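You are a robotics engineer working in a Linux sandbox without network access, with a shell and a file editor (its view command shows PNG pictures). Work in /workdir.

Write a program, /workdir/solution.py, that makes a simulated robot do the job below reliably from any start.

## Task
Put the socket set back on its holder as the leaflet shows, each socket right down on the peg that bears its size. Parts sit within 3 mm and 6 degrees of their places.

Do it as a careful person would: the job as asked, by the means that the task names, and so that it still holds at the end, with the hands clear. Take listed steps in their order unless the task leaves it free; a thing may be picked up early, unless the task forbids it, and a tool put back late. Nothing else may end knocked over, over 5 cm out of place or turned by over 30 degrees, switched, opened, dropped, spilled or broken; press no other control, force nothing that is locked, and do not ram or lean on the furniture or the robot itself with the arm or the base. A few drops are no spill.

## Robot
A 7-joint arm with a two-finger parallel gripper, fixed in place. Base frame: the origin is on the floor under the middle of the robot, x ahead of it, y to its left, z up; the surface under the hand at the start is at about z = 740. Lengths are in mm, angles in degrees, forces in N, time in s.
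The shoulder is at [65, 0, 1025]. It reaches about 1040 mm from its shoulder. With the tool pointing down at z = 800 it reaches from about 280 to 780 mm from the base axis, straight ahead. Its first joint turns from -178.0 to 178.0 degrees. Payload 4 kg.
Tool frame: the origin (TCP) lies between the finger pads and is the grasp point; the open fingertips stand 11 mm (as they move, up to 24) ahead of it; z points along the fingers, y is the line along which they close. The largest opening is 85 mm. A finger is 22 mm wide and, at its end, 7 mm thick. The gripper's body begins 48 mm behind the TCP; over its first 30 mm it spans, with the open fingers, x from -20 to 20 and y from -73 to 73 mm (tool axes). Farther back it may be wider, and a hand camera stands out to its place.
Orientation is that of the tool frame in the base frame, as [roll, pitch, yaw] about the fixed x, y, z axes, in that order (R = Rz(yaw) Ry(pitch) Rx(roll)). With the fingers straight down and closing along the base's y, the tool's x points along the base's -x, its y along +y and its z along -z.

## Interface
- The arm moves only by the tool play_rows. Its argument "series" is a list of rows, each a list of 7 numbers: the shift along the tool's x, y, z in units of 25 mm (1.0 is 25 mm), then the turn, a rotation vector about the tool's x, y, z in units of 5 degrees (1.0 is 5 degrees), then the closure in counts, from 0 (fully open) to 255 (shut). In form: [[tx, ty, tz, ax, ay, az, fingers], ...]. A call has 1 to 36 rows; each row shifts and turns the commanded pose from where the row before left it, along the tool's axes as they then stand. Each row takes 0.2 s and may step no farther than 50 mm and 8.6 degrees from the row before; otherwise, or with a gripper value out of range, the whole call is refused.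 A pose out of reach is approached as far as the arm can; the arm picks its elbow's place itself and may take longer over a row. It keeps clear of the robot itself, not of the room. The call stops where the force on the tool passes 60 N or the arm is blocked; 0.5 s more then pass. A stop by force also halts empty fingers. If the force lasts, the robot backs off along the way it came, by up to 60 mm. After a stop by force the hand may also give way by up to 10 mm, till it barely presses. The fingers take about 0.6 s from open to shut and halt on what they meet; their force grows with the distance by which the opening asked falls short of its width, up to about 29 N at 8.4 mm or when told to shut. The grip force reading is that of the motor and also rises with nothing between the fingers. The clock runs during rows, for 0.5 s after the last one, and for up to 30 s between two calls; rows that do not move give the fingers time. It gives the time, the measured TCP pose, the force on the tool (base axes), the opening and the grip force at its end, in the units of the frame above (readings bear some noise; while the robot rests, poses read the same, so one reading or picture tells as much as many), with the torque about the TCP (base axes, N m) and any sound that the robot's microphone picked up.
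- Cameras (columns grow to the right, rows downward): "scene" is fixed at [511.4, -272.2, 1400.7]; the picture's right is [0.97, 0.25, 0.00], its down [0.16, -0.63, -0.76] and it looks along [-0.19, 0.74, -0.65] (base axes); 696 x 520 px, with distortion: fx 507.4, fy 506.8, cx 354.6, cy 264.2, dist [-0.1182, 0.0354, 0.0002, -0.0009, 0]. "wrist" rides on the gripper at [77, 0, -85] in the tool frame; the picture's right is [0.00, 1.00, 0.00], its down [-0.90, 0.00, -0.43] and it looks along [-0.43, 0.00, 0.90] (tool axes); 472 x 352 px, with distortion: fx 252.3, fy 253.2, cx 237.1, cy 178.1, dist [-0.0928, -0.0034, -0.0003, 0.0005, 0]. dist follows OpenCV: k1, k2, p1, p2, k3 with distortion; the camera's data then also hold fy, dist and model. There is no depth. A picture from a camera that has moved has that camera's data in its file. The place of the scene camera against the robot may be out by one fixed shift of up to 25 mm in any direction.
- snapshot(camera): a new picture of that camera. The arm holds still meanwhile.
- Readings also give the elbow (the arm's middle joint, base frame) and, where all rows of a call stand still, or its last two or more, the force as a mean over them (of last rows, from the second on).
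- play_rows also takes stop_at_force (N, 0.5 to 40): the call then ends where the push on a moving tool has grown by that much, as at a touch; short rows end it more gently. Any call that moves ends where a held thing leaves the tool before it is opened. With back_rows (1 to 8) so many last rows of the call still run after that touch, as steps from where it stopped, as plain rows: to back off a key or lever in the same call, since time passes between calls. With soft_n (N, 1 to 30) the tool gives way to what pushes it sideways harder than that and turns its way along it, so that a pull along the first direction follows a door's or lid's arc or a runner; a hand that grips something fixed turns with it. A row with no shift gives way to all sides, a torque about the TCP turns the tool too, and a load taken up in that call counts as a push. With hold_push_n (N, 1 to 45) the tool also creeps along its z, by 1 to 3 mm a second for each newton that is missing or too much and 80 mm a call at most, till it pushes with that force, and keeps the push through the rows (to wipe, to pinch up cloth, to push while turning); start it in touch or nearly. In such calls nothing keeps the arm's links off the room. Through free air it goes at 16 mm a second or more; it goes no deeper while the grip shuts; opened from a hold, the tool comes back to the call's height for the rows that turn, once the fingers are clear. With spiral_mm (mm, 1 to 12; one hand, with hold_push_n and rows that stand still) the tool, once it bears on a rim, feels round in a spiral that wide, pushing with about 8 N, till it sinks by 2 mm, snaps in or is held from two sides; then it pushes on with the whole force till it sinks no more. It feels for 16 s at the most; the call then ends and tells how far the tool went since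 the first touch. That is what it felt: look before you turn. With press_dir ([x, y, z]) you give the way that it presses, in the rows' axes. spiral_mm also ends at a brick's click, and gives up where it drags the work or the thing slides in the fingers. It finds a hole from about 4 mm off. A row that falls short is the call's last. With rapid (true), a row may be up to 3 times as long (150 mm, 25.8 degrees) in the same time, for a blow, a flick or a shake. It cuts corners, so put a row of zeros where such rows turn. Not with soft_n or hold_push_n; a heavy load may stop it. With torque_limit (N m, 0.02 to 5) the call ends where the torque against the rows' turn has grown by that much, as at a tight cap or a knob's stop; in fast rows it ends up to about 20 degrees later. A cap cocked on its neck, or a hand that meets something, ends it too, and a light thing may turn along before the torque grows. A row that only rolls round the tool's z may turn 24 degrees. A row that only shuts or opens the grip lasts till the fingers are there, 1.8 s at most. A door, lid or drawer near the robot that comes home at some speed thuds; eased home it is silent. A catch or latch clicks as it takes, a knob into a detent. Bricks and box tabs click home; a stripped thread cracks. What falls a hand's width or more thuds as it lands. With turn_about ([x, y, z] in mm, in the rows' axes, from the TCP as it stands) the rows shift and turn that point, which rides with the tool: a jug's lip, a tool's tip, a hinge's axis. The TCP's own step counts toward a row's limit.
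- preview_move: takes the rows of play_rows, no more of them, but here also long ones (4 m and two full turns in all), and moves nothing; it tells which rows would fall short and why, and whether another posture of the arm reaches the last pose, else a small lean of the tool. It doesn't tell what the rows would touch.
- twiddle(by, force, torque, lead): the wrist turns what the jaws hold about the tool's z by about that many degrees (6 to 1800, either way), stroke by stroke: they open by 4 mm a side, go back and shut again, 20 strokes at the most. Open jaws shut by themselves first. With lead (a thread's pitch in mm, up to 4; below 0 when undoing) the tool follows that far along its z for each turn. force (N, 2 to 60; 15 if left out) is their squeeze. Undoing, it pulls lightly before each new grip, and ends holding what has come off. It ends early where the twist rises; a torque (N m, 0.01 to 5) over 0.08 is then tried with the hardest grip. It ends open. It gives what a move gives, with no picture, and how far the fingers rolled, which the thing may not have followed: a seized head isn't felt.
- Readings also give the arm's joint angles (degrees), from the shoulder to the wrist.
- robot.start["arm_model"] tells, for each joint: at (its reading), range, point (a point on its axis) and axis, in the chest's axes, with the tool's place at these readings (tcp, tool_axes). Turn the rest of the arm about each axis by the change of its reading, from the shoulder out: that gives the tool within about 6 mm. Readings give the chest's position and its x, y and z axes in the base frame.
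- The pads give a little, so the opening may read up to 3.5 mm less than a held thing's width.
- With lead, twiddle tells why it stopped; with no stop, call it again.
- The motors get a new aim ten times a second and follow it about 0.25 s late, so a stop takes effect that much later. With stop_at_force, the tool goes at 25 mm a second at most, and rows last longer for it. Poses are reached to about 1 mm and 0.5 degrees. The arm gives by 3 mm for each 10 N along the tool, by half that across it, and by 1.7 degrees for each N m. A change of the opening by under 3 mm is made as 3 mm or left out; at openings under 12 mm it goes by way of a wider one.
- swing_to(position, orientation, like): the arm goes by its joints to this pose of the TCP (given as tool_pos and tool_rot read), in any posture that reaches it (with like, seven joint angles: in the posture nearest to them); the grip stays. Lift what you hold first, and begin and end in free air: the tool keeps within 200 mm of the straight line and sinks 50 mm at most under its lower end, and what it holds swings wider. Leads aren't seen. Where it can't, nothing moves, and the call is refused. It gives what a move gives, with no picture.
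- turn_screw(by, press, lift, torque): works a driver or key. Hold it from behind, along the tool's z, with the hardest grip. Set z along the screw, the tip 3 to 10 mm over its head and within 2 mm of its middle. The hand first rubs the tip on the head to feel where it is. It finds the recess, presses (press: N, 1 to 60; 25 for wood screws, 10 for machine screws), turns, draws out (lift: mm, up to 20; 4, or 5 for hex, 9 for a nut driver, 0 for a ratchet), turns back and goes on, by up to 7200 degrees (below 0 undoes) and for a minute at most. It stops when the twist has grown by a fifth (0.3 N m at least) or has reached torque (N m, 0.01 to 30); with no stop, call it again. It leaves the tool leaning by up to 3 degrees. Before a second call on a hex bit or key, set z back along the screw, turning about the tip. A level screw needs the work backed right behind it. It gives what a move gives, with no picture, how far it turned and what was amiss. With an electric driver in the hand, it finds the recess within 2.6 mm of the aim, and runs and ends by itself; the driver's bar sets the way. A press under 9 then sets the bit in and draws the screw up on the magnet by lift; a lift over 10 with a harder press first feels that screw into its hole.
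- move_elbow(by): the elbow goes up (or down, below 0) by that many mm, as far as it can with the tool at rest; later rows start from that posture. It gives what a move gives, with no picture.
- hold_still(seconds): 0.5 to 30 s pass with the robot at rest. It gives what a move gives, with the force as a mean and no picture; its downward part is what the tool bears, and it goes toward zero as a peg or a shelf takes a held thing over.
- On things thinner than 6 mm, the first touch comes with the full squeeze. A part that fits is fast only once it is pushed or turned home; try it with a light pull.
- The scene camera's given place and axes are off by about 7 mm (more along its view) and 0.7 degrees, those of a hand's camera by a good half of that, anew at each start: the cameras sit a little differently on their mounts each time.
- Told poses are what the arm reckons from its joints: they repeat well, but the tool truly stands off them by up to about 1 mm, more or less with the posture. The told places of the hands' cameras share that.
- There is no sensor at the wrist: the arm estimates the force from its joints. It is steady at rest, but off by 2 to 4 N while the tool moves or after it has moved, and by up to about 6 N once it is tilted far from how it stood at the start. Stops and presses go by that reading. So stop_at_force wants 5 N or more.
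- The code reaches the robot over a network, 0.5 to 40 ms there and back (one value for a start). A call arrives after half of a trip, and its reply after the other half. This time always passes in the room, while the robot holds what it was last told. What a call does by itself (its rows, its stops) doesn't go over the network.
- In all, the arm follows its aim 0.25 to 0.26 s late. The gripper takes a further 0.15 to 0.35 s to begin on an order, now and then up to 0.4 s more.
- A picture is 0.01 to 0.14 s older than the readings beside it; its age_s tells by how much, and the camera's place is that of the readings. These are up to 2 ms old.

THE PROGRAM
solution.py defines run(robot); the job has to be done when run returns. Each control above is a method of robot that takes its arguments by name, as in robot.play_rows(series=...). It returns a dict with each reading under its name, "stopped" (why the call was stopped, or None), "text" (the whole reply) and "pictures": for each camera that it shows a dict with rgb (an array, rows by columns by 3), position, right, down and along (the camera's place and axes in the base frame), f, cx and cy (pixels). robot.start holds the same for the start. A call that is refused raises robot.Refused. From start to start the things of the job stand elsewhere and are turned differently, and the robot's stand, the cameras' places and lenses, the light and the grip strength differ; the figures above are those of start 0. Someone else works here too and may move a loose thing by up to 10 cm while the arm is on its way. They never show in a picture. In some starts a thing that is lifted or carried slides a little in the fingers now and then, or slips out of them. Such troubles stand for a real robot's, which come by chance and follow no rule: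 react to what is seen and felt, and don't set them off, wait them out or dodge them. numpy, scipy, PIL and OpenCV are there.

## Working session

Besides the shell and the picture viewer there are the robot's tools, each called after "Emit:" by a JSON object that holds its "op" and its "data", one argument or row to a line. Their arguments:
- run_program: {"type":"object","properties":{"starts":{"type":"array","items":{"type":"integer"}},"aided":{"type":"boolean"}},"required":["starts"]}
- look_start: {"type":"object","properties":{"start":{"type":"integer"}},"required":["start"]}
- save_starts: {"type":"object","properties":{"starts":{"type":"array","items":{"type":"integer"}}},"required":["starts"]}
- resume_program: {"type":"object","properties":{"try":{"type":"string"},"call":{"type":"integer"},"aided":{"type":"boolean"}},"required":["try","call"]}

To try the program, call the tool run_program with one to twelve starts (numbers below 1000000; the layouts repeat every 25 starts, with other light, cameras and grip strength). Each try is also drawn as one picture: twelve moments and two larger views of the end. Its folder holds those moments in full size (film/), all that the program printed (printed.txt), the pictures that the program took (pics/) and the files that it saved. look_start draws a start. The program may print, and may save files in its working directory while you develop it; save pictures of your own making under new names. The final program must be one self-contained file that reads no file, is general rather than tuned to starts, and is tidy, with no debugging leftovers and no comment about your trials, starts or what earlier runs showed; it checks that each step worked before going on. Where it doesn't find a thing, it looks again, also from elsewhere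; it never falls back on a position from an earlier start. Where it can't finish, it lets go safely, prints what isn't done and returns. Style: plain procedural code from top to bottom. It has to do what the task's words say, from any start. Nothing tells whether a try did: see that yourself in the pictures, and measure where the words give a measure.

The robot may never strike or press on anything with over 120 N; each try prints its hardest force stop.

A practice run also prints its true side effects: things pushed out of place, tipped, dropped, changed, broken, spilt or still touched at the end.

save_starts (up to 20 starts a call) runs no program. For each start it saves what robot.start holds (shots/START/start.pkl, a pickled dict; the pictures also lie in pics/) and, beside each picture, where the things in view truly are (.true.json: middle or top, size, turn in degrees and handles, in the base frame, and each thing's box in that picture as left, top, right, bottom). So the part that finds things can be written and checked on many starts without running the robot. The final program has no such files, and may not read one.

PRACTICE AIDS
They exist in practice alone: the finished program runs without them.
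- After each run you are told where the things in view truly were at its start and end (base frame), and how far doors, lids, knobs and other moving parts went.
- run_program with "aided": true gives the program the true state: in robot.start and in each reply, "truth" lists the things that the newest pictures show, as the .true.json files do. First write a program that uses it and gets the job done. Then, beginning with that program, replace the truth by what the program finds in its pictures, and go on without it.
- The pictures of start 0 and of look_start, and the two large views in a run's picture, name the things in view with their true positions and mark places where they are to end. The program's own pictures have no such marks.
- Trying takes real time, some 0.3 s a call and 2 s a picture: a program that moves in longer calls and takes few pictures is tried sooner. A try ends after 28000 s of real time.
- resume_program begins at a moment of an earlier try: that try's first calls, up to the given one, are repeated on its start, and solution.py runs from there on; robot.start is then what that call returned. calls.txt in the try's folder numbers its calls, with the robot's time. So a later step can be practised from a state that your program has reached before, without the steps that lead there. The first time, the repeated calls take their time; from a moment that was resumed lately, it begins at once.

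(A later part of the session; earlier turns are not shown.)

```bash
cd /workdir; cat > /tmp/a.py <<'E'
import pickle,json,numpy as np
for s in range(25):
    d=pickle.load(open(f'shots/{s}/start.pkl','rb'))
    t=json.load(open(f'shots/{s}/pics/000_scene.true.json'))['things']
    w=json.load(open(f'shots/{s}/pics/000_wrist.true.json'))['things']
    P=np.array([x['centre'][:2] for x in t]); r=np.hypot(P[:,0]-60,P[:,1]); a=np.degrees(np.arctan2(P[:,1],P[:,0]-60))
    D=np.linalg.norm(P[:,None]-P[None],axis=2)+np.eye(len(P))*1e3
    R=np.array([x['size'][0]/2 for x in t]); G=D-R[:,None]-R[None]
    print(s,len(t),len(w),'mean',P.mean(0).round(),'r',r.min().round(),r.max().round(),'a',a.min().round(),a.max().round(),'dmin',D.min().round(),'gap',G.min().round(),d['joint angles'], set(x['name'] for x in w)-set(x['name'] for x in t))
E
python3 /tmp/a.py
```

```text
0 16 16 mean [335. 417.] r 343.0 748.0 a 11.0 95.0 dmin 57.0 gap 27.0 [86.9, 20.7, -1.7, 82.9, 0.6, 76.4, 91.4] set()
1 16 16 mean [306. 456.] r 315.0 794.0 a 16.0 97.0 dmin 51.0 gap 23.0 [-3.7, 19.9, -39.4, 94.8, 13.1, 70.1, 141.3] set()
2 16 16 mean [302. 464.] r 291.0 835.0 a 20.0 99.0 dmin 64.0 gap 36.0 [29.5, 24.4, -10.9, 77.1, 4.6, 78.9, 139.7] set()
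3 16 16 mean [489.  38.] r 304.0 633.0 a -48.0 60.0 dmin 68.0 gap 40.0 [123.5, -35.9, 83.4, 91.7, 35.6, 92.6, 140.1] set()
4 16 16 mean [412. 410.] r 404.0 763.0 a 9.0 84.0 dmin 68.0 gap 38.0 [75.2, 23.1, 0.3, 85.5, -0.1, 71.4, 105.1] set()
5 16 16 mean [310. 427.] r 323.0 727.0 a 12.0 97.0 dmin 66.0 gap 34.0 [90.7, 24.3, 0.1, 86.8, 0.0, 69.0, 89.4] set()
6 16 16 mean [357. 452.] r 347.0 773.0 a 19.0 99.0 dmin 52.0 gap 22.0 [79.2, 17.8, 1.1, 77.5, -0.3, 84.6, 101.9] set()
7 16 16 mean [353. 452.] r 423.0 842.0 a 19.0 95.0 dmin 60.0 gap 36.0 [53.9, 15.2, -0.3, 89.8, 0.1, 75.0, 125.8] set()
8 16 16 mean [310. 440.] r 339.0 748.0 a 22.0 92.0 dmin 68.0 gap 41.0 [41.6, 14.7, -3.6, 85.9, 1.0, 79.4, 134.7] set()
9 16 16 mean [296. 471.] r 352.0 761.0 a 14.0 101.0 dmin 73.0 gap 42.0 [75.8, 17.9, 0.9, 80.2, -0.3, 81.9, 105.1] set()
10 16 16 mean [402. 443.] r 386.0 767.0 a 14.0 90.0 dmin 66.0 gap 37.0 [-5.8, 22.8, -46.4, 82.9, 16.5, 81.2, 139.2] set()
11 16 16 mean [370. 431.] r 418.0 787.0 a 14.0 94.0 dmin 52.0 gap 27.0 [67.6, 16.6, -0.6, 89.4, 0.1, 73.9, 111.8] set()
12 16 16 mean [442. 382.] r 322.0 815.0 a 1.0 89.0 dmin 71.0 gap 39.0 [-7.1, 30.1, -44.6, 68.0, 20.6, 89.7, 146.5] set()
13 16 16 mean [455.  89.] r 289.0 697.0 a -36.0 54.0 dmin 58.0 gap 30.0 [51.3, 14.1, -4.0, 89.1, 0.9, 76.9, 124.6] set()
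14 16 16 mean [471.  41.] r 300.0 638.0 a -49.0 56.0 dmin 62.0 gap 34.0 [38.3, 18.3, -2.6, 75.7, 0.8, 86.0, 139.1] set()
15 16 16 mean [463. 207.] r 240.0 751.0 a -24.0 66.0 dmin 64.0 gap 40.0 [56.4, 15.6, -1.0, 80.5, 0.3, 84.0, 122.6] set()
16 16 16 mean [472. 113.] r 295.0 708.0 a -36.0 58.0 dmin 60.0 gap 32.0 [124.9, -42.1, 80.7, 88.7, 41.9, 97.0, 139.0] set()
17 16 16 mean [379. 404.] r 415.0 707.0 a 12.0 93.0 dmin 49.0 gap 25.0 [81.7, 20.5, 0.9, 87.2, -0.4, 72.3, 99.2] set()
18 16 16 mean [278. 496.] r 412.0 775.0 a 24.0 105.0 dmin 63.0 gap 37.0 [90.0, 20.1, 0.6, 79.1, -0.1, 80.7, 90.6] set()
19 16 16 mean [335. 439.] r 348.0 796.0 a 19.0 96.0 dmin 66.0 gap 37.0 [52.2, 15.9, 1.5, 90.2, -0.4, 73.9, 129.3] set()
20 16 16 mean [487. 141.] r 317.0 720.0 a -30.0 58.0 dmin 60.0 gap 30.0 [-0.4, 17.1, -35.5, 89.0, 10.0, 77.2, 143.9] set()
21 16 16 mean [341. 508.] r 377.0 892.0 a 20.0 97.0 dmin 49.0 gap 27.0 [46.0, 15.2, -0.2, 88.1, 0.0, 76.7, 133.8] set()
22 16 16 mean [497. 114.] r 252.0 685.0 a -30.0 56.0 dmin 61.0 gap 30.0 [5.3, 29.0, 40.2, 81.1, -18.8, 76.7, -144.4] set()
23 16 16 mean [459. 207.] r 281.0 723.0 a -37.0 63.0 dmin 56.0 gap 30.0 [1.7, 15.9, -32.9, 85.7, 8.6, 81.0, 145.2] set()
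24 16 16 mean [404. 426.] r 465.0 882.0 a 8.0 89.0 dmin 67.0 gap 39.0 [14.0, 20.8, -26.7, 93.6, 9.9, 67.9, 137.0] set()
```

View /workdir/runs/003_start3/pics/000_scene.png

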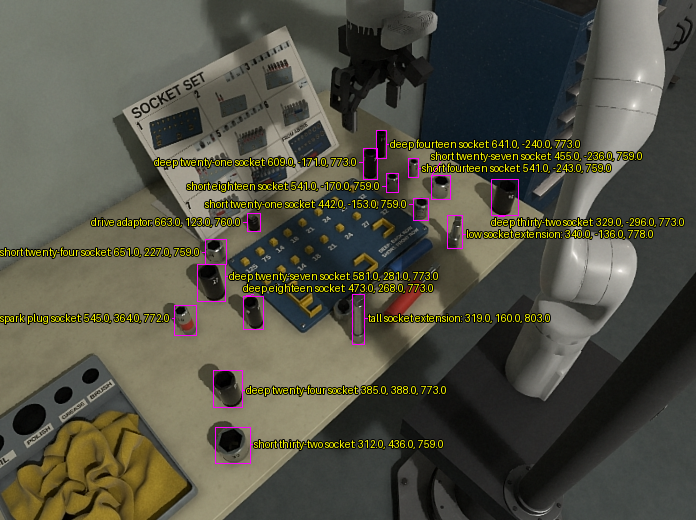

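```bash
cd /workdir; python3 -c "
import cv2,numpy as np
ims=[cv2.imread(f'shots/{s}/pics/000_scene.png') for s in [12,15,16,21,22,24]]
cv2.imwrite('/tmp/v.png',np.vstack([np.hstack(ims[:3]),np.hstack(ims[3:])]))"
```

```text
(no output)
```

View /tmp/v.png

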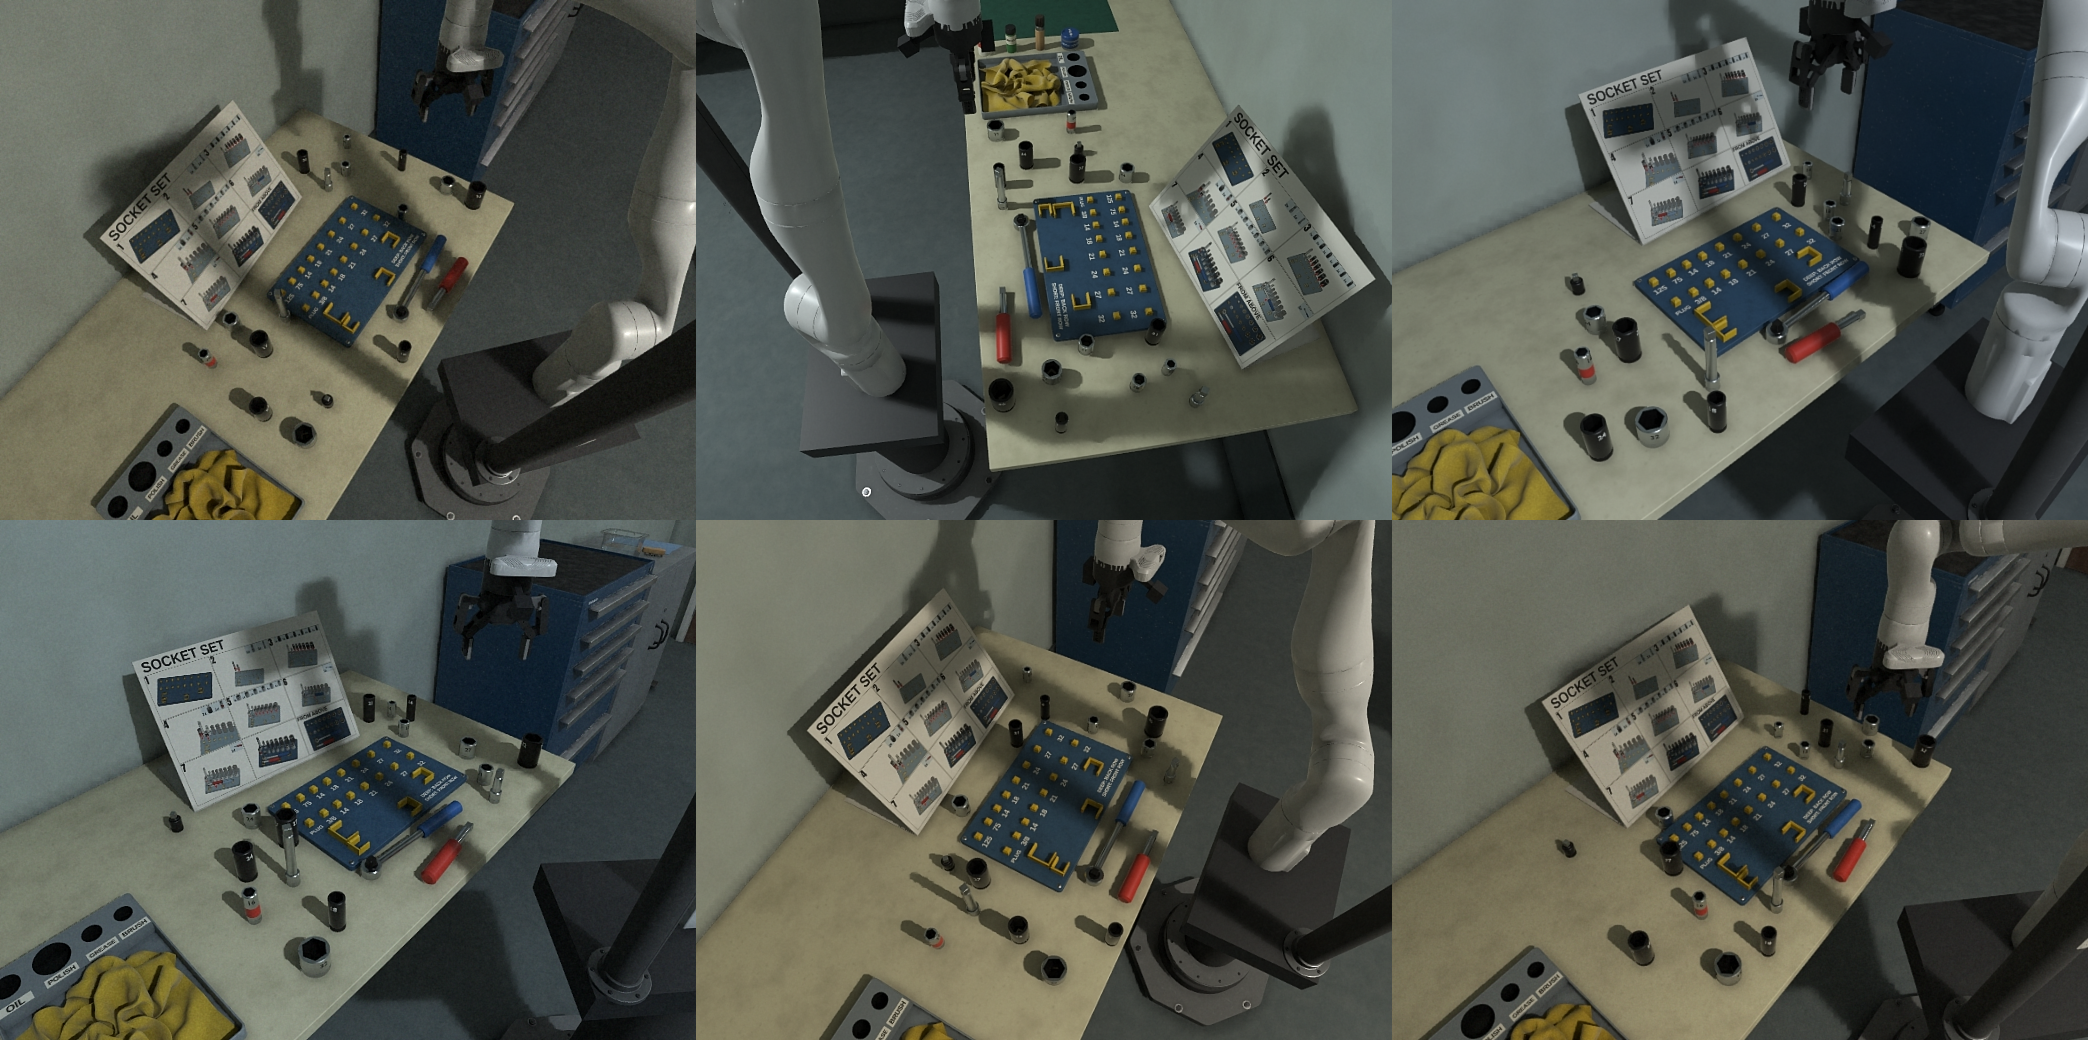

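```bash
mkdir -p /workdir/dev; cd /workdir; cat > dev/geo.py <<'E'
import numpy as np, cv2, json, pickle, glob, os
from scipy.spatial.transform import Rotation as Rot
def cam_axes(c): return np.array([c['right'],c['down'],c['along']],float)
def KD(c): return np.array([[c['f'],0,c['cx']],[0,c['fy'],c['cy']],[0,0,1.]]), np.array(c['dist'],float)
def project(c,P):
    P=np.asarray(P,float); q=(P-np.asarray(c['position']))@cam_axes(c).T
    x=q[...,0]/q[...,2]; y=q[...,1]/q[...,2]; k1,k2,p1,p2,k3=c['dist']; r=x*x+y*y
    g=1+r*(k1+r*(k2+r*k3))
    return np.stack([c['f']*(x*g+2*p1*x*y+p2*(r+2*x*x))+c['cx'], c['fy']*(y*g+p1*(r+2*y*y)+2*p2*x*y)+c['cy']],-1)
def rays(c,uv):
    K,D=KD(c); n=cv2.undistortPointsIter(np.asarray(uv,float).reshape(-1,1,2),K,D,None,None,(3,40,1e-8)).reshape(-1,2)
    d=np.c_[n,np.ones(len(n))]@cam_axes(c); return d/np.linalg.norm(d,axis=1)[:,None]
def onz(c,uv,z):
    d=rays(c,uv); o=np.asarray(c['position']); return o+d*((z-o[2])/d[:,2])[:,None]
def load(p):
    c=json.load(open(p[:-4]+'.json')); c['rgb']=cv2.imread(p)[:,:,::-1].copy()
    for k in ('position','right','down','along','dist'): c[k]=np.array(c[k],float)
    return c
def tri(cs,uvs):
    A=np.zeros((3,3));b=np.zeros(3)
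    for c,uv in zip(cs,uvs):
        d=rays(c,[uv])[0]; M=np.eye(3)-np.outer(d,d); A+=M; b+=M@c['position']
    return np.linalg.solve(A,b)
E
cat > /tmp/a.py <<'E'
import sys; sys.path.insert(0,'dev')
from geo import *
c=load('shots/3/pics/000_scene.png')
print(onz(c,[(203,235),(345,162),(228,263),(352,178),(432,231),(305,335)],740))
w=load('shots/3/pics/000_wrist.png')
cv2.imwrite('/tmp/v.png',cv2.resize(w['rgb'][:,:,::-1],None,fx=2,fy=2,interpolation=cv2.INTER_CUBIC))
E
python3 /tmp/a.py
```

```text
[[ 727.39049758  225.18657871  740.        ]
 [ 685.43968065 -150.40330719  740.        ]
 [ 627.15598102  233.08240179  740.        ]
 [ 632.62298128 -121.29959504  740.        ]
 [ 395.16590228 -121.41816178  740.        ]
 [ 393.30154359  235.12332047  740.        ]]
```

View /tmp/v.png

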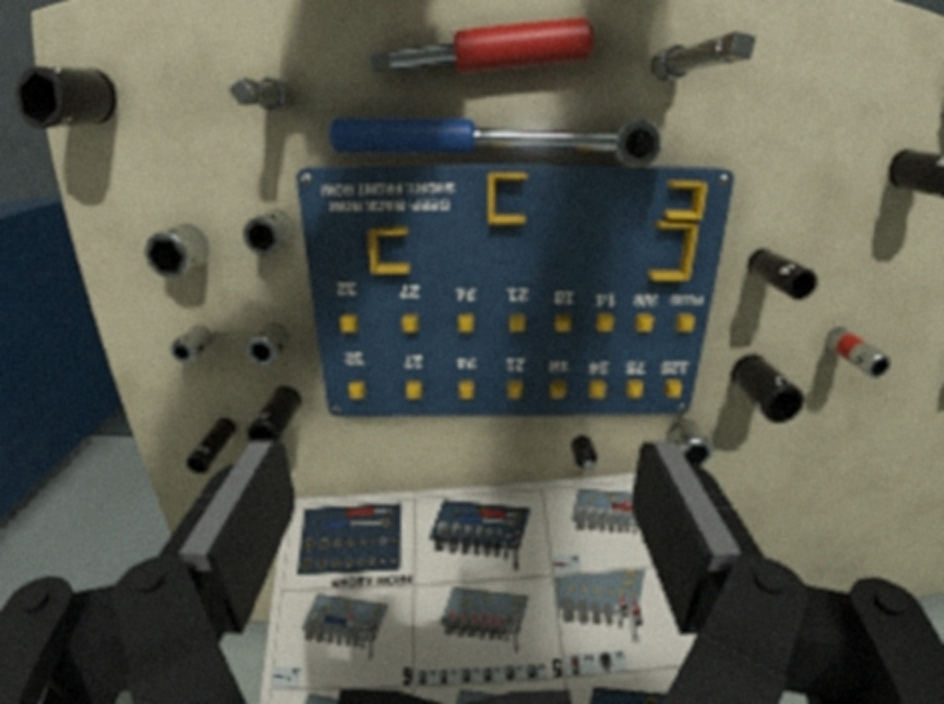

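```bash
cd /workdir; cat > dev/mv.py <<'E'
import numpy as np
from scipy.spatial.transform import Rotation as Rot
def pose(r): return np.array(r['tool_pos'],float), Rot.from_euler('xyz',r['tool_rot'],degrees=True).as_matrix()
def down(yaw,pitch=0):
    # yaw: the way the camera looks; pitch: fingers lean that way
    return Rot.from_euler('z',yaw,degrees=True).as_matrix()@Rot.from_euler('y',-pitch,degrees=True).as_matrix()@np.diag([-1.,1,-1])
def rows(p0,R0,p1,R1,g,step=40,turn=8):
    rv=Rot.from_matrix(R0.T@R1).as_rotvec(degrees=True)
    n=int(max(1,np.ceil(np.linalg.norm(p1-p0)/step),np.ceil(np.linalg.norm(rv)/turn)))
    out=[];R=R0
    for i in range(n):
        out.append([*(R.T@(p1-p0)/n/25),*(rv/n/5),g]); R=R@Rot.from_rotvec(rv/n,degrees=True).as_matrix()
    return [[float(x) for x in r] for r in out]
def go(robot,r,p1,R1,g=0,step=40,**kw):
    p0,R0=pose(r); s=rows(p0,R0,np.array(p1,float),R1,g,step)
    for i in range(0,len(s),36): r=robot.play_rows(series=s[i:i+36],**kw)
    return r
E
cat dev/mv.py > solution.py; cat >> solution.py <<'E'
def run(robot):
    r=robot.start
    def camat(r,C,R):
        r=go(robot,r,np.array(C)-R@np.array([77,0,-85.]),R)
        print(r['text'].replace('\n',' | '), list(r['pictures']))
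        s=robot.snapshot(camera='wrist')
        return r
    R=down(-6,35)
    for z in (1020,940):
        for y in (170,50,-70):
            r=camat(r,[620+0.11*(y-40)-(1020-z)*0.5,y,z],R)
    R=down(0,0)
    r=go(robot,r,[500,50,950],R)
    R=down(0,-25)
    for x,y in ((570,150),(570,-30),(460,-30),(460,150),(350,100),(350,0)):
        r=camat(r,[x,y,950],R)
    R=down(0,0)
    for x,y in ((380,150),(380,-30)):
        r=camat(r,[x,y,950],R)
    print(robot.snapshot(camera='scene')['text'])
E
```

```text
(no output)
```

Emit:
{"op": "run_program", "data": {
  "starts": [3],
  "aided": true
}}

```text
start 3: the program ran to its end; ended at 25 s after 30 calls; force stops 0; side effects: none; picture: runs/004_start3/film.png
truly, at the start (base frame, mm): deep fourteen socket middle [641.0, -240.0, 773.0], turned 9.0 degrees; short fourteen socket middle [541.0, -243.0, 759.0], turned 37.0 degrees; deep eighteen socket middle [473.0, 268.0, 773.0], turned 71.0 degrees; short eighteen socket middle [541.0, -170.0, 759.0], turned 47.0 degrees; deep twenty-one socket middle [609.0, -171.0, 773.0], turned 159.0 degrees; short twenty-one socket middle [442.0, -153.0, 759.0], turned -110.0 degrees; deep twenty-four socket middle [385.0, 388.0, 773.0], turned -51.0 degrees; short twenty-four socket middle [651.0, 227.0, 759.0], turned -32.0 degrees; deep twenty-seven socket middle [581.0, 281.0, 773.0], turned -87.0 degrees; short twenty-seven socket middle [455.0, -236.0, 759.0], turned 147.0 degrees; deep thirty-two socket middle [329.0, -296.0, 773.0], turned 0.0 degrees; short thirty-two socket middle [312.0, 436.0, 759.0], turned 129.0 degrees; tall socket extension middle [319.0, 160.0, 803.0], turned -98.0 degrees; low socket extension middle [340.0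, -136.0, 778.0], turned 31.0 degrees; spark plug socket middle [545.0, 364.0, 772.0], turned 102.0 degrees; drive adaptor middle [663.0, 123.0, 760.0], turned 7.0 degrees
truly, at the end (base frame, mm): short fourteen socket middle [541.0, -243.0, 759.0], turned 37.0 degrees; deep eighteen socket middle [473.0, 268.0, 773.0], turned 71.0 degrees; short eighteen socket middle [541.0, -170.0, 759.0], turned 47.0 degrees; short twenty-one socket middle [442.0, -153.0, 759.0], turned -110.0 degrees; deep twenty-four socket middle [385.0, 388.0, 773.0], turned -51.0 degrees; short twenty-four socket middle [651.0, 227.0, 759.0], turned -32.0 degrees; deep twenty-seven socket middle [581.0, 281.0, 773.0], turned -87.0 degrees; short twenty-seven socket middle [455.0, -236.0, 759.0], turned 147.0 degrees; deep thirty-two socket middle [329.0, -296.0, 773.0], turned 0.0 degrees; short thirty-two socket middle [312.0, 436.0, 759.0], turned 129.0 degrees; tall socket extension middle [319.0, 160.0, 803.0], turned -98.0 degrees; low socket extension middle [340.0, -136.0, 778.0], turned 31.0 degrees; spark plug socket middle [545.0, 364.0, 772.0], turned 102.0 degrees; drive adaptor middle [663.0, 123.0, 760.0], turned 7.0 degrees; blue ratchet middle [374.0, 31.0, 758.0], turned -91.0 degrees; red spinner middle [313.0, 18.0, 753.0], turned 96.0 degrees
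1, 0.03, -0.06] | opening: 85.1 | grasp_force: 0.0 | joint angles: [143.1, -71.3, 103.3, 80.1, 53.6, 100.4, 140.9] | elbow: [385.0, -228.1, 1165.1] | joints allow a turn about the tool's z of: [350.0, -40.0] | chest position: [0.0, -0.2, 1024.8] | chest axes: [[1.0, 0.0, 0.0], [0.0, 1.0, 0.0], [0.0, 0.0, 1.0]] []
t: 18.0 | tool_pos: [494.9, 150.5, 839.6] | tool_rot: [-179.5, -24.9, 179.8] | ft_force: [-0.9, 0.6, -1.6] | torque: [-0.24, 0.14, -0.12] | opening: 85.1 | grasp_force: 0.0 | joint angles: [163.3, -71.9, 104.5, 74.9, 48.7, 96.5, 126.0] | elbow: [445.1, -102.1, 1161.1] | joints allow a turn about the tool's z of: [320.0, -60.0] | chest position: [0.0, -0.2, 1024.8] | chest axes: [[1.0, 0.0, 0.0], [0.0, 1.0, 0.0], [0.0, 0.0, 1.0]] []
t: 19.4 | tool_pos: [382.9, 99.2, 840.3] | tool_rot: [180.0, -24.9, 179.9] | ft_force: [0.4, 0.8, -0.4] | torque: [-0.26, 0.1, -0.06] | opening: 85.1 | grasp_force: 0.0 | joint angles: [149.5, -67.1, 100.6, 102.8, 46.4, 85.9, 116.2] | elbow: [398.1, -184.0, 1194.1] | joints allow a turn about the tool's z of: [330.0, -80.0] | chest position: [0.0, -0.2, 1024.8] | chest axes: [[1.0, 0.0, 0.0], [0.0, 1.0, 0.0], [0.0, 0.0, 1.0]] []
t: 20.5 | tool_pos: [384.5, -0.1, 840.7] | tool_rot: [179.5, -25.1, -180.0] | ft_force: [-0.5, 0.9, 0.2] | torque: [-0.37, -0.07, -0.03] | opening: 85.1 | grasp_force: 0.1 | joint angles: [136.2, -67.3, 99.9, 104.4, 48.8, 89.8, 126.6] | elbow: [346.8, -258.0, 1193.1] | joints allow a turn about the tool's z of: [350.0, -60.0] | chest position: [0.0, -0.2, 1024.8] | chest axes: [[1.0, 0.0, 0.0], [0.0, 1.0, 0.0], [0.0, 0.0, 1.0]] []
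t: 22.2 | tool_pos: [456.9, 151.5, 863.9] | tool_rot: [-179.6, 0.1, 180.0] | ft_force: [0.3, -1.4, -0.9] | torque: [0.14, -0.02, -0.14] | opening: 85.1 | grasp_force: 0.1 | joint angles: [154.4, -57.3, 98.6, 107.7, 60.4, 73.8, 104.9] | elbow: [381.9, -140.0, 1258.0] | joints allow a turn about the tool's z of: [310.0, -80.0] | chest position: [0.0, -0.2, 1024.8] | chest axes: [[1.0, 0.0001, 0.0], [-0.0001, 1.0, 0.0], [0.0, 0.0, 1.0]] []
t: 24.5 | tool_pos: [457.1, -29.6, 864.2] | tool_rot: [179.8, -0.2, 180.0] | ft_force: [-0.2, -1.4, 0.8] | torque: [0.02, -0.09, -0.06] | opening: 85.1 | grasp_force: 0.1 | joint angles: [126.4, -59.7, 93.2, 112.5, 62.2, 76.3, 125.5] | elbow: [283.0, -282.9, 1242.9] | joints allow a turn about the tool's z of: [360.0, -60.0] | chest position: [0.0, -0.2, 1024.8] | chest axes: [[1.0, 0.0, 0.0], [0.0, 1.0, 0.0], [0.0, 0.0, 1.0]] []
taken
```

```bash
cd /workdir; ls runs/004_start3 runs/004_start3/pics | tr '\n' ' '; head -c 1500 runs/004_start3/calls.txt; python3 -c "
import cv2,numpy as np,glob
f=sorted(glob.glob('runs/004_start3/pics/*wrist.png'))
ims=[cv2.resize(cv2.imread(x)[::-1,::-1],None,fx=1.5,fy=1.5,interpolation=cv2.INTER_CUBIC) for x in f[1:7]]
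cv2.imwrite('/tmp/v.png',np.vstack([np.hstack(ims[:3]),np.hstack(ims[3:])]))"
```

```text
runs/004_start3: calls.txt film film.png pics printed.txt solution.py  runs/004_start3/pics: 000_scene.json 000_scene.png 000_wrist.json 000_wrist.png 002_wrist.json 002_wrist.png 004_wrist.json 004_wrist.png 007_wrist.json 007_wrist.png 009_wrist.json 009_wrist.png 011_wrist.json 011_wrist.png 013_wrist.json 013_wrist.png 017_wrist.json 017_wrist.png 019_wrist.json 019_wrist.png 021_wrist.json 021_wrist.png 024_wrist.json 024_wrist.png 026_wrist.json 026_wrist.png 028_wrist.json 028_wrist.png 030_wrist.json 030_wrist.png 033_wrist.json 033_wrist.png 034_scene.json 034_scene.png 1 2.3 s play_rows
2 2.3 s snapshot
3 3.7 s play_rows
4 3.7 s snapshot
5 5.0 s play_rows
6 5.0 s snapshot
7 7.2 s play_rows
8 7.2 s snapshot
9 8.6 s play_rows
10 8.6 s snapshot
11 9.9 s play_rows
12 9.9 s snapshot
13 11.7 s play_rows
14 13.6 s play_rows
15 13.6 s snapshot
16 15.2 s play_rows
17 15.2 s snapshot
18 16.5 s play_rows
19 16.5 s snapshot
20 18.0 s play_rows
21 18.0 s snapshot
22 19.4 s play_rows
23 19.4 s snapshot
24 20.5 s play_rows
25 20.5 s snapshot
26 22.2 s play_rows
27 22.2 s snapshot
28 24.5 s play_rows
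29 24.5 s snapshot
30 24.5 s snapshot
```

View /tmp/v.png

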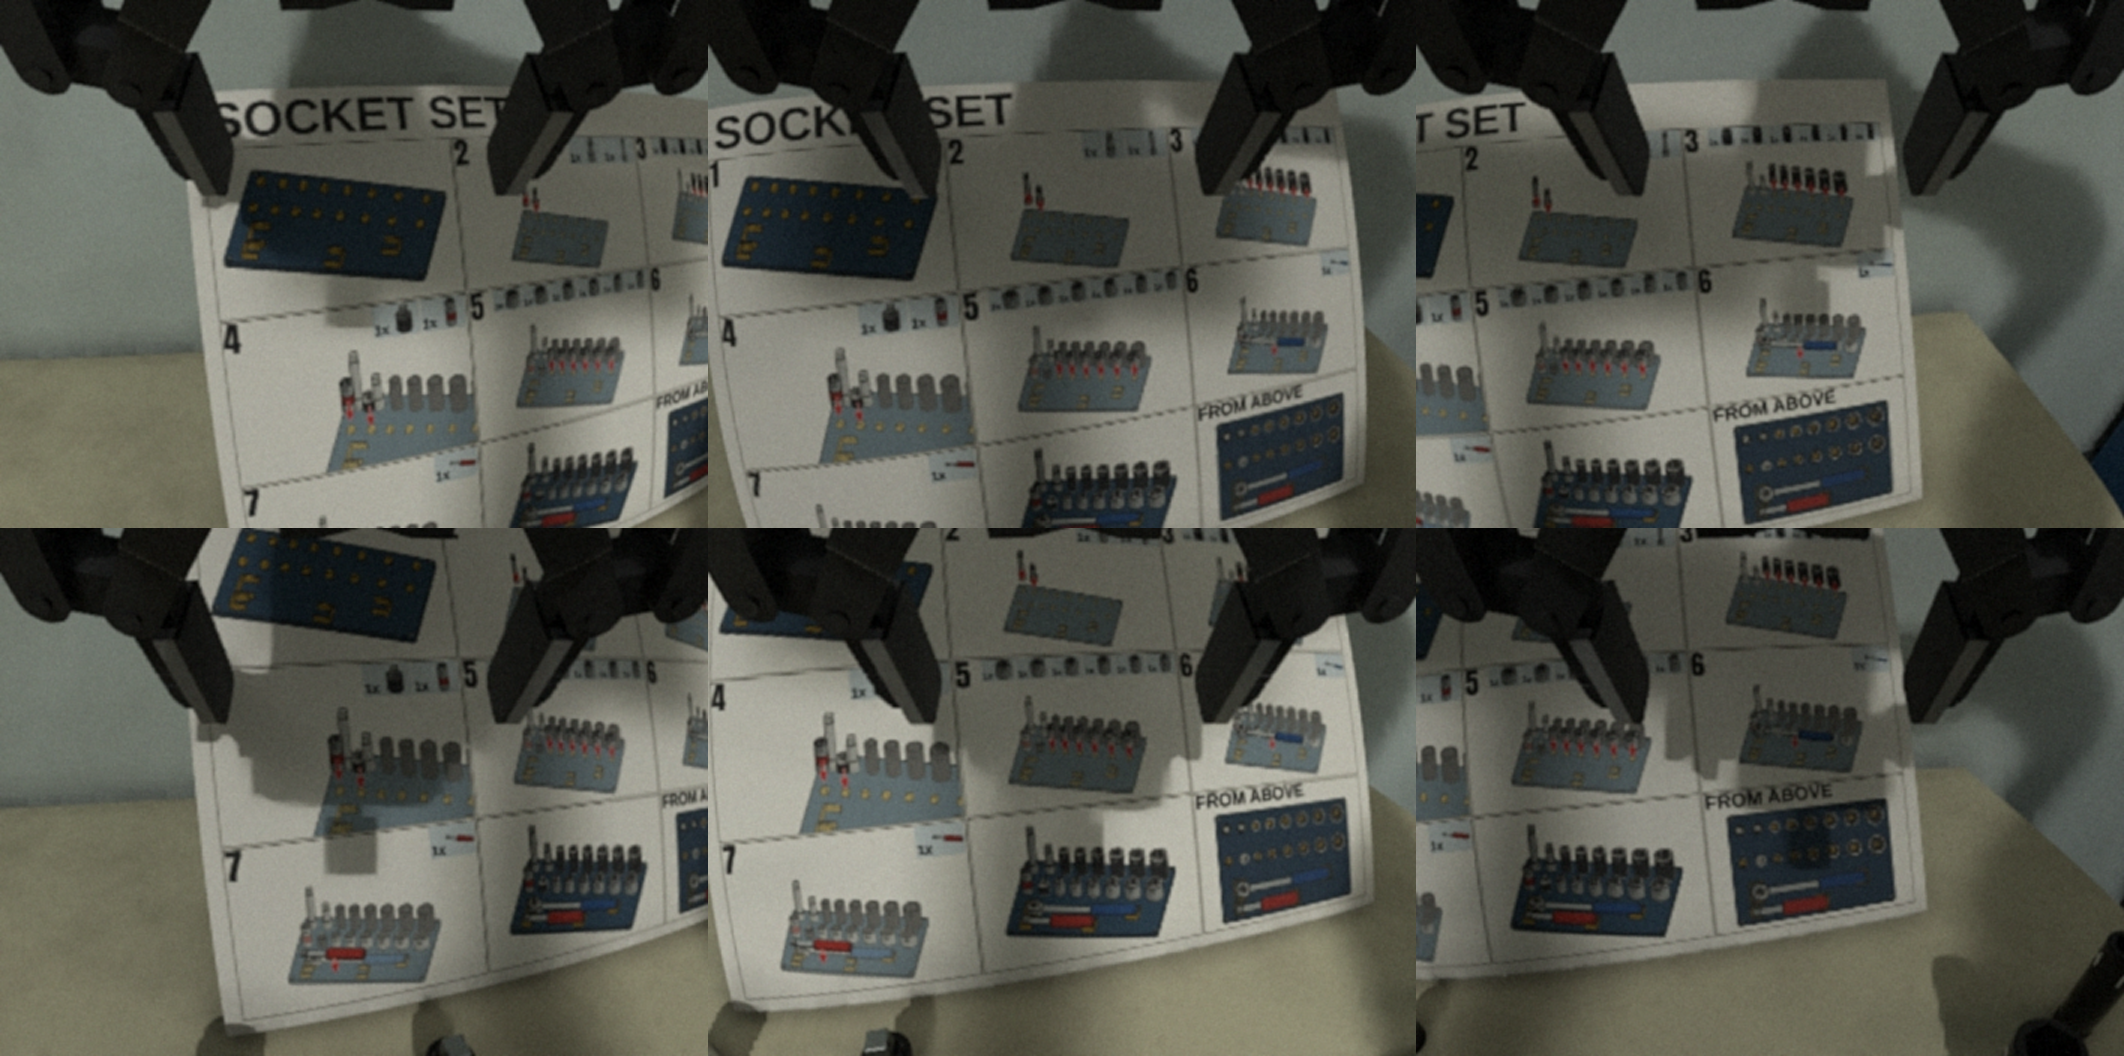

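```bash
cd /workdir; python3 -c "
import cv2,numpy as np,glob
f=sorted(glob.glob('runs/004_start3/pics/*wrist.png'))
ims=[cv2.resize(cv2.imread(x)[::-1,::-1],None,fx=1.5,fy=1.5,interpolation=cv2.INTER_CUBIC) for x in f[7:13]]
cv2.imwrite('/tmp/v.png',np.vstack([np.hstack(ims[:3]),np.hstack(ims[3:])]))"
```

```text
(no output)
```

View /tmp/v.png

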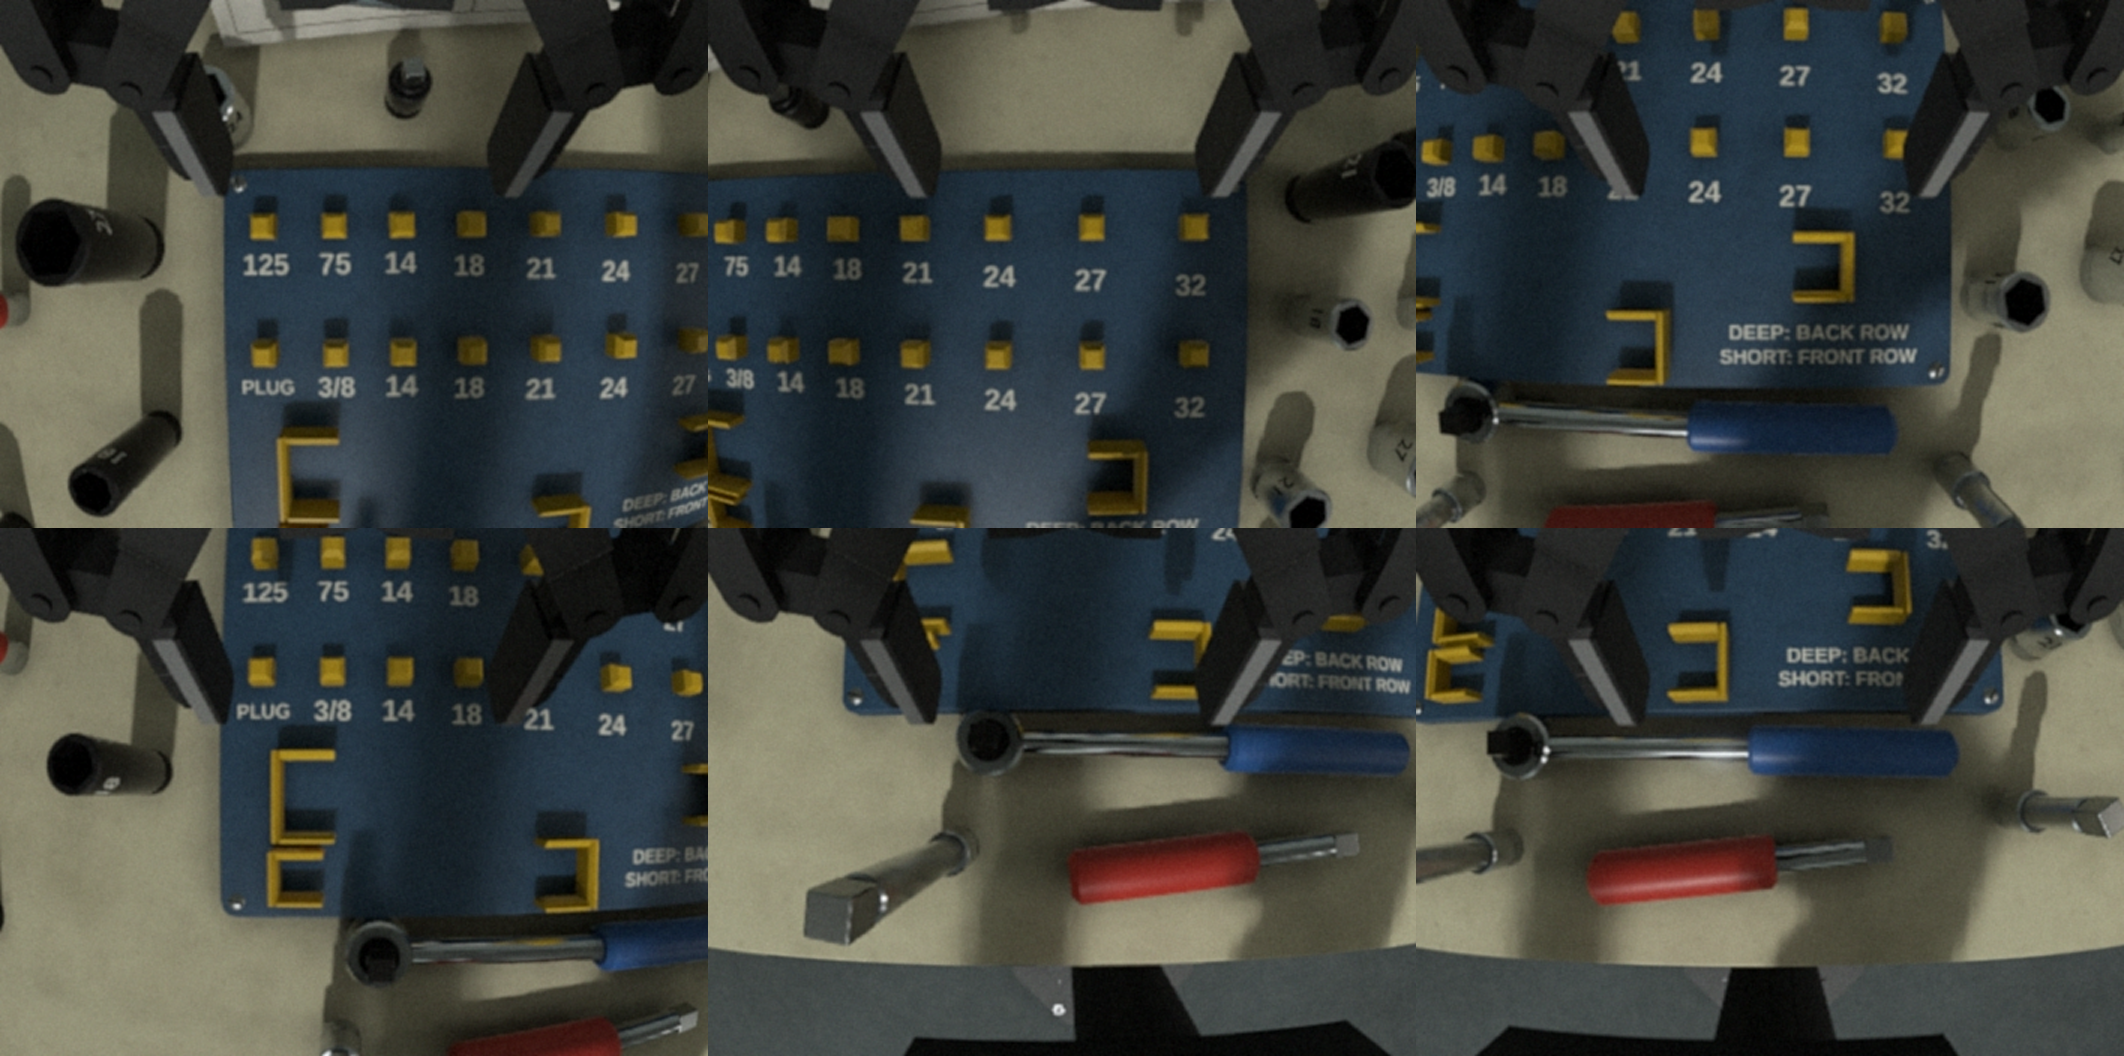

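```bash
cd /workdir; cat > /tmp/a.py <<'E'
import sys; sys.path.insert(0,'dev')
from geo import *
f=sorted(glob.glob('runs/004_start3/pics/*wrist.png'))
cs=[load(x) for x in f[1:7]]
sift=cv2.SIFT_create(contrastThreshold=0.01)
def feat(c):
    g=cv2.resize(cv2.cvtColor(c['rgb'],cv2.COLOR_RGB2GRAY),None,fx=2,fy=2)
    k,d=sift.detectAndCompute(g,None); return np.array([x.pt for x in k])/2-0.25,d
F=[feat(c) for c in cs]; P=[]
for i,j in ((0,1),(1,2),(3,4),(4,5),(1,4)):
    for m,n in cv2.BFMatcher().knnMatch(F[i][1],F[j][1],k=2):
        if m.distance<0.7*n.distance:
            a,b=F[i][0][m.queryIdx],F[j][0][m.trainIdx]
            if np.linalg.norm(a-b)<10: continue
            X=tri([cs[i],cs[j]],[a,b])
            if np.linalg.norm(project(cs[i],X)-a)<1.5 and 745<X[2]<1100 and X[0]>650: P.append(X)
P=np.array(P)
for it in range(5):
    m=P.mean(0); n=np.linalg.svd(P-m)[2][2]; e=(P-m)@n; P=P[abs(e)<2.5*e.std()]
n*=-np.sign(n[0]); print(len(P),m,n,e.std())
def onp(c,uv):
    d=rays(c,[uv])[0]; return c['position']+d*((m-c['position'])@n)/(d@n)
def U(x,y,col,row): return (471-(x-708*col)/1.5,351-(y-528*row)/1.5)
print('final',onp(cs[4],U(1090,895,1,1)),'above',onp(cs[5],U(1815,860,2,1)))
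print('TL',onp(cs[0],U(185,95,0,0)),'TR',onp(cs[2],U(1888,80,2,0)),'BL',onp(cs[3],U(225,1035,0,1)),'BR',onp(cs[5],U(1925,908,2,1)))
E
python3 /tmp/a.py
```

```text
766 [772.07117532  28.78024874 842.70055861] [-0.86225857 -0.07367813  0.50108053] 1.2232894509603265
final [736.21355124  15.38301448 779.02690706] above [ 749.16301275 -119.91678984  781.41603868]
TL [ 846.32001613  234.28344133 1000.68472765] TR [ 882.98485239 -185.32674718 1002.07866418] BL [696.77627932 222.38200591 741.60013495] BR [ 733.89909644 -196.27727729  743.92198391]
```

```bash
cd /workdir; cat dev/mv.py > solution.py; cat >> solution.py <<'E'
def run(robot):
    r=robot.start
    def camat(r,C,R):
        r=go(robot,r,np.array(C)-R@np.array([77,0,-85.]),R)
        print(r['t'],r['tool_pos'],r['tool_rot'],r['joint angles'],r['stopped'])
        s=robot.snapshot(camera='wrist')
        return r
    def look(r,P,R,d):
        return camat(r,np.array(P)-d*R@np.array([-0.43,0,0.903]),R)
    R=down(5,35)
    r=go(robot,r,[640,15,950],R)
    r=look(r,[736,15,779],R,145)
    r=look(r,[749,-110,783],R,145)
    r=go(robot,r,[600,0,950],R)
    for yaw in (0,-60,0,60,120):
        r=look(r,[540,50,745],down(yaw,0),290)
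    r=go(robot,r,[480,0,950],down(0,0))
    R=down(0,-25)
    r=look(r,[442,-153,778],R,150)
    r=look(r,[455,-236,778],R,150)
    r=go(robot,r,[450,-200,900],R)
    r=look(r,[329,-296,806],R,140)
    r=go(robot,r,[450,-200,950],down(0,0))
    r=go(robot,r,[450,300,950],down(0,0))
    r=look(r,[581,281,806],R,140)
    r=look(r,[545,364,804],R,140)
    r=go(robot,r,[450,300,950],down(0,0))
    for yaw in (-40,20,80,140):
        r=look(r,[581,281,780],down(yaw,15),185)
E
```

```text
(no output)
```

Emit:
{"op": "run_program", "data": {
  "starts": [3]
}}

```text
start 3: the program ran to its end; ended at 38 s after 39 calls; force stops 0; side effects: none; picture: runs/005_start3/film.png
truly, at the start (base frame, mm): deep fourteen socket middle [641.0, -240.0, 773.0], turned 9.0 degrees; short fourteen socket middle [541.0, -243.0, 759.0], turned 37.0 degrees; deep eighteen socket middle [473.0, 268.0, 773.0], turned 71.0 degrees; short eighteen socket middle [541.0, -170.0, 759.0], turned 47.0 degrees; deep twenty-one socket middle [609.0, -171.0, 773.0], turned 159.0 degrees; short twenty-one socket middle [442.0, -153.0, 759.0], turned -110.0 degrees; deep twenty-four socket middle [385.0, 388.0, 773.0], turned -51.0 degrees; short twenty-four socket middle [651.0, 227.0, 759.0], turned -32.0 degrees; deep twenty-seven socket middle [581.0, 281.0, 773.0], turned -87.0 degrees; short twenty-seven socket middle [455.0, -236.0, 759.0], turned 147.0 degrees; deep thirty-two socket middle [329.0, -296.0, 773.0], turned 0.0 degrees; short thirty-two socket middle [312.0, 436.0, 759.0], turned 129.0 degrees; tall socket extension middle [319.0, 160.0, 803.0], turned -98.0 degrees; low socket extension middle [340.0, -136.0, 778.0], turned 31.0 degrees; spark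 plug socket middle [545.0, 364.0, 772.0], turned 102.0 degrees; drive adaptor middle [663.0, 123.0, 760.0], turned 7.0 degrees
truly, at the end (base frame, mm): deep fourteen socket middle [641.0, -240.0, 773.0], turned 9.0 degrees; short fourteen socket middle [541.0, -243.0, 759.0], turned 37.0 degrees; deep eighteen socket middle [473.0, 268.0, 773.0], turned 71.0 degrees; short eighteen socket middle [541.0, -170.0, 759.0], turned 47.0 degrees; deep twenty-one socket middle [609.0, -171.0, 773.0], turned 159.0 degrees; short twenty-one socket middle [442.0, -153.0, 759.0], turned -110.0 degrees; deep twenty-four socket middle [385.0, 388.0, 773.0], turned -51.0 degrees; short twenty-four socket middle [651.0, 227.0, 759.0], turned -32.0 degrees; deep twenty-seven socket middle [581.0, 281.0, 773.0], turned -87.0 degrees; short twenty-seven socket middle [455.0, -236.0, 759.0], turned 147.0 degrees; short thirty-two socket middle [312.0, 436.0, 759.0], turned 129.0 degrees; tall socket extension middle [319.0, 160.0, 803.0], turned -98.0 degrees; low socket extension middle [340.0, -136.0, 778.0], turned 31.0 degrees; spark plug socket middle [545.0, 364.0, 772.0], turned 102.0 degrees; drive adaptor middle [663.0, 123.0, 760.0], turned 7.0 degrees; blue ratchet middle [374.0, 31.0, 758.0], turned -91.0 degrees
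3.4 [721.6, 14.0, 824.6] [-180.0, 35.0, -175.0] [142.8, -62.3, 117.6, 99.7, 101.1, 40.6, 111.8] None
4.7 [735.0, -111.0, 830.1] [179.8, 35.1, -175.0] [129.9, -64.9, 115.6, 93.3, 89.4, 36.1, 136.6] None
8.1 [492.7, 50.4, 922.4] [179.7, 0.1, -180.0] [139.5, -48.7, 99.9, 101.1, 49.8, 75.0, 128.5] None
10.3 [515.9, 91.7, 921.2] [-180.0, 0.1, 119.6] [151.8, -41.6, 117.1, 95.3, 39.6, 68.3, 75.2] None
12.4 [492.2, 49.3, 922.5] [179.9, 0.1, -179.7] [139.4, -48.8, 99.7, 101.2, 50.0, 75.2, 128.7] None
14.9 [516.5, 9.1, 921.5] [-180.0, 0.1, -119.9] [143.3, -83.1, 61.3, 96.8, 78.5, 117.2, 175.4] None
15.6 [516.4, 9.1, 921.4] [-179.9, -0.1, -120.0] [143.4, -83.0, 61.5, 96.8, 78.5, 117.2, 175.3] None
19.5 [473.6, -152.6, 817.5] [179.5, -25.2, -179.8] [129.8, -76.3, 99.7, 80.5, 62.4, 104.9, 151.0] None
20.6 [487.7, -236.1, 819.1] [-179.7, -25.0, 179.9] [127.0, -77.1, 100.9, 70.2, 67.7, 108.5, 164.1] None
23.8 [361.2, -294.4, 836.2] [179.6, -25.1, -179.7] [107.6, -71.0, 101.1, 90.0, 64.3, 103.8, 166.0] None
31.1 [460.5, 293.7, 943.1] [179.8, -1.0, 179.7] [175.3, -56.6, 95.9, 85.8, 55.2, 87.4, 101.1] None
31.9 [463.5, 294.1, 941.1] [179.5, -1.3, 179.7] [175.1, -58.3, 94.1, 85.4, 56.7, 88.6, 100.7] None
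33.3 [462.0, 295.7, 942.7] [179.7, -0.1, 177.8] [175.4, -59.6, 91.5, 86.3, 59.4, 90.3, 96.4] None
34.7 [558.5, 273.0, 859.2] [180.0, 14.8, -159.7] [168.6, -68.6, 94.2, 95.4, 82.3, 77.4, 116.0] None
36.9 [574.0, 259.5, 857.6] [-179.9, 15.2, -110.6] [163.7, -84.6, 75.3, 89.3, 86.1, 89.6, 175.2] None
37.7 [574.1, 259.4, 857.8] [-179.8, 15.2, -110.7] [163.7, -84.6, 75.3, 89.3, 86.1, 89.6, 175.1] None
```

```bash
cd /workdir; python3 -c "
import cv2,numpy as np,glob
f=sorted(glob.glob('runs/005_start3/pics/*wrist.png'))
def g(i,x0,y0,w,h,s,gam=1):
    im=cv2.imread(f[i])[::-1,::-1][y0:y0+h,x0:x0+w]
    im=(255*(im/255.)**gam).astype(np.uint8)
    return cv2.resize(im,None,fx=s,fy=s,interpolation=cv2.INTER_CUBIC)
a=np.hstack([g(1,115,100,240,160,4,.7),g(2,115,100,240,160,4,.7)])
b=np.hstack([g(i,176,115,120,120,4,.5) for i in (8,9,10,14)])
cv2.imwrite('/tmp/v.png',np.vstack([a,b]))"
```

```text
(no output)
```

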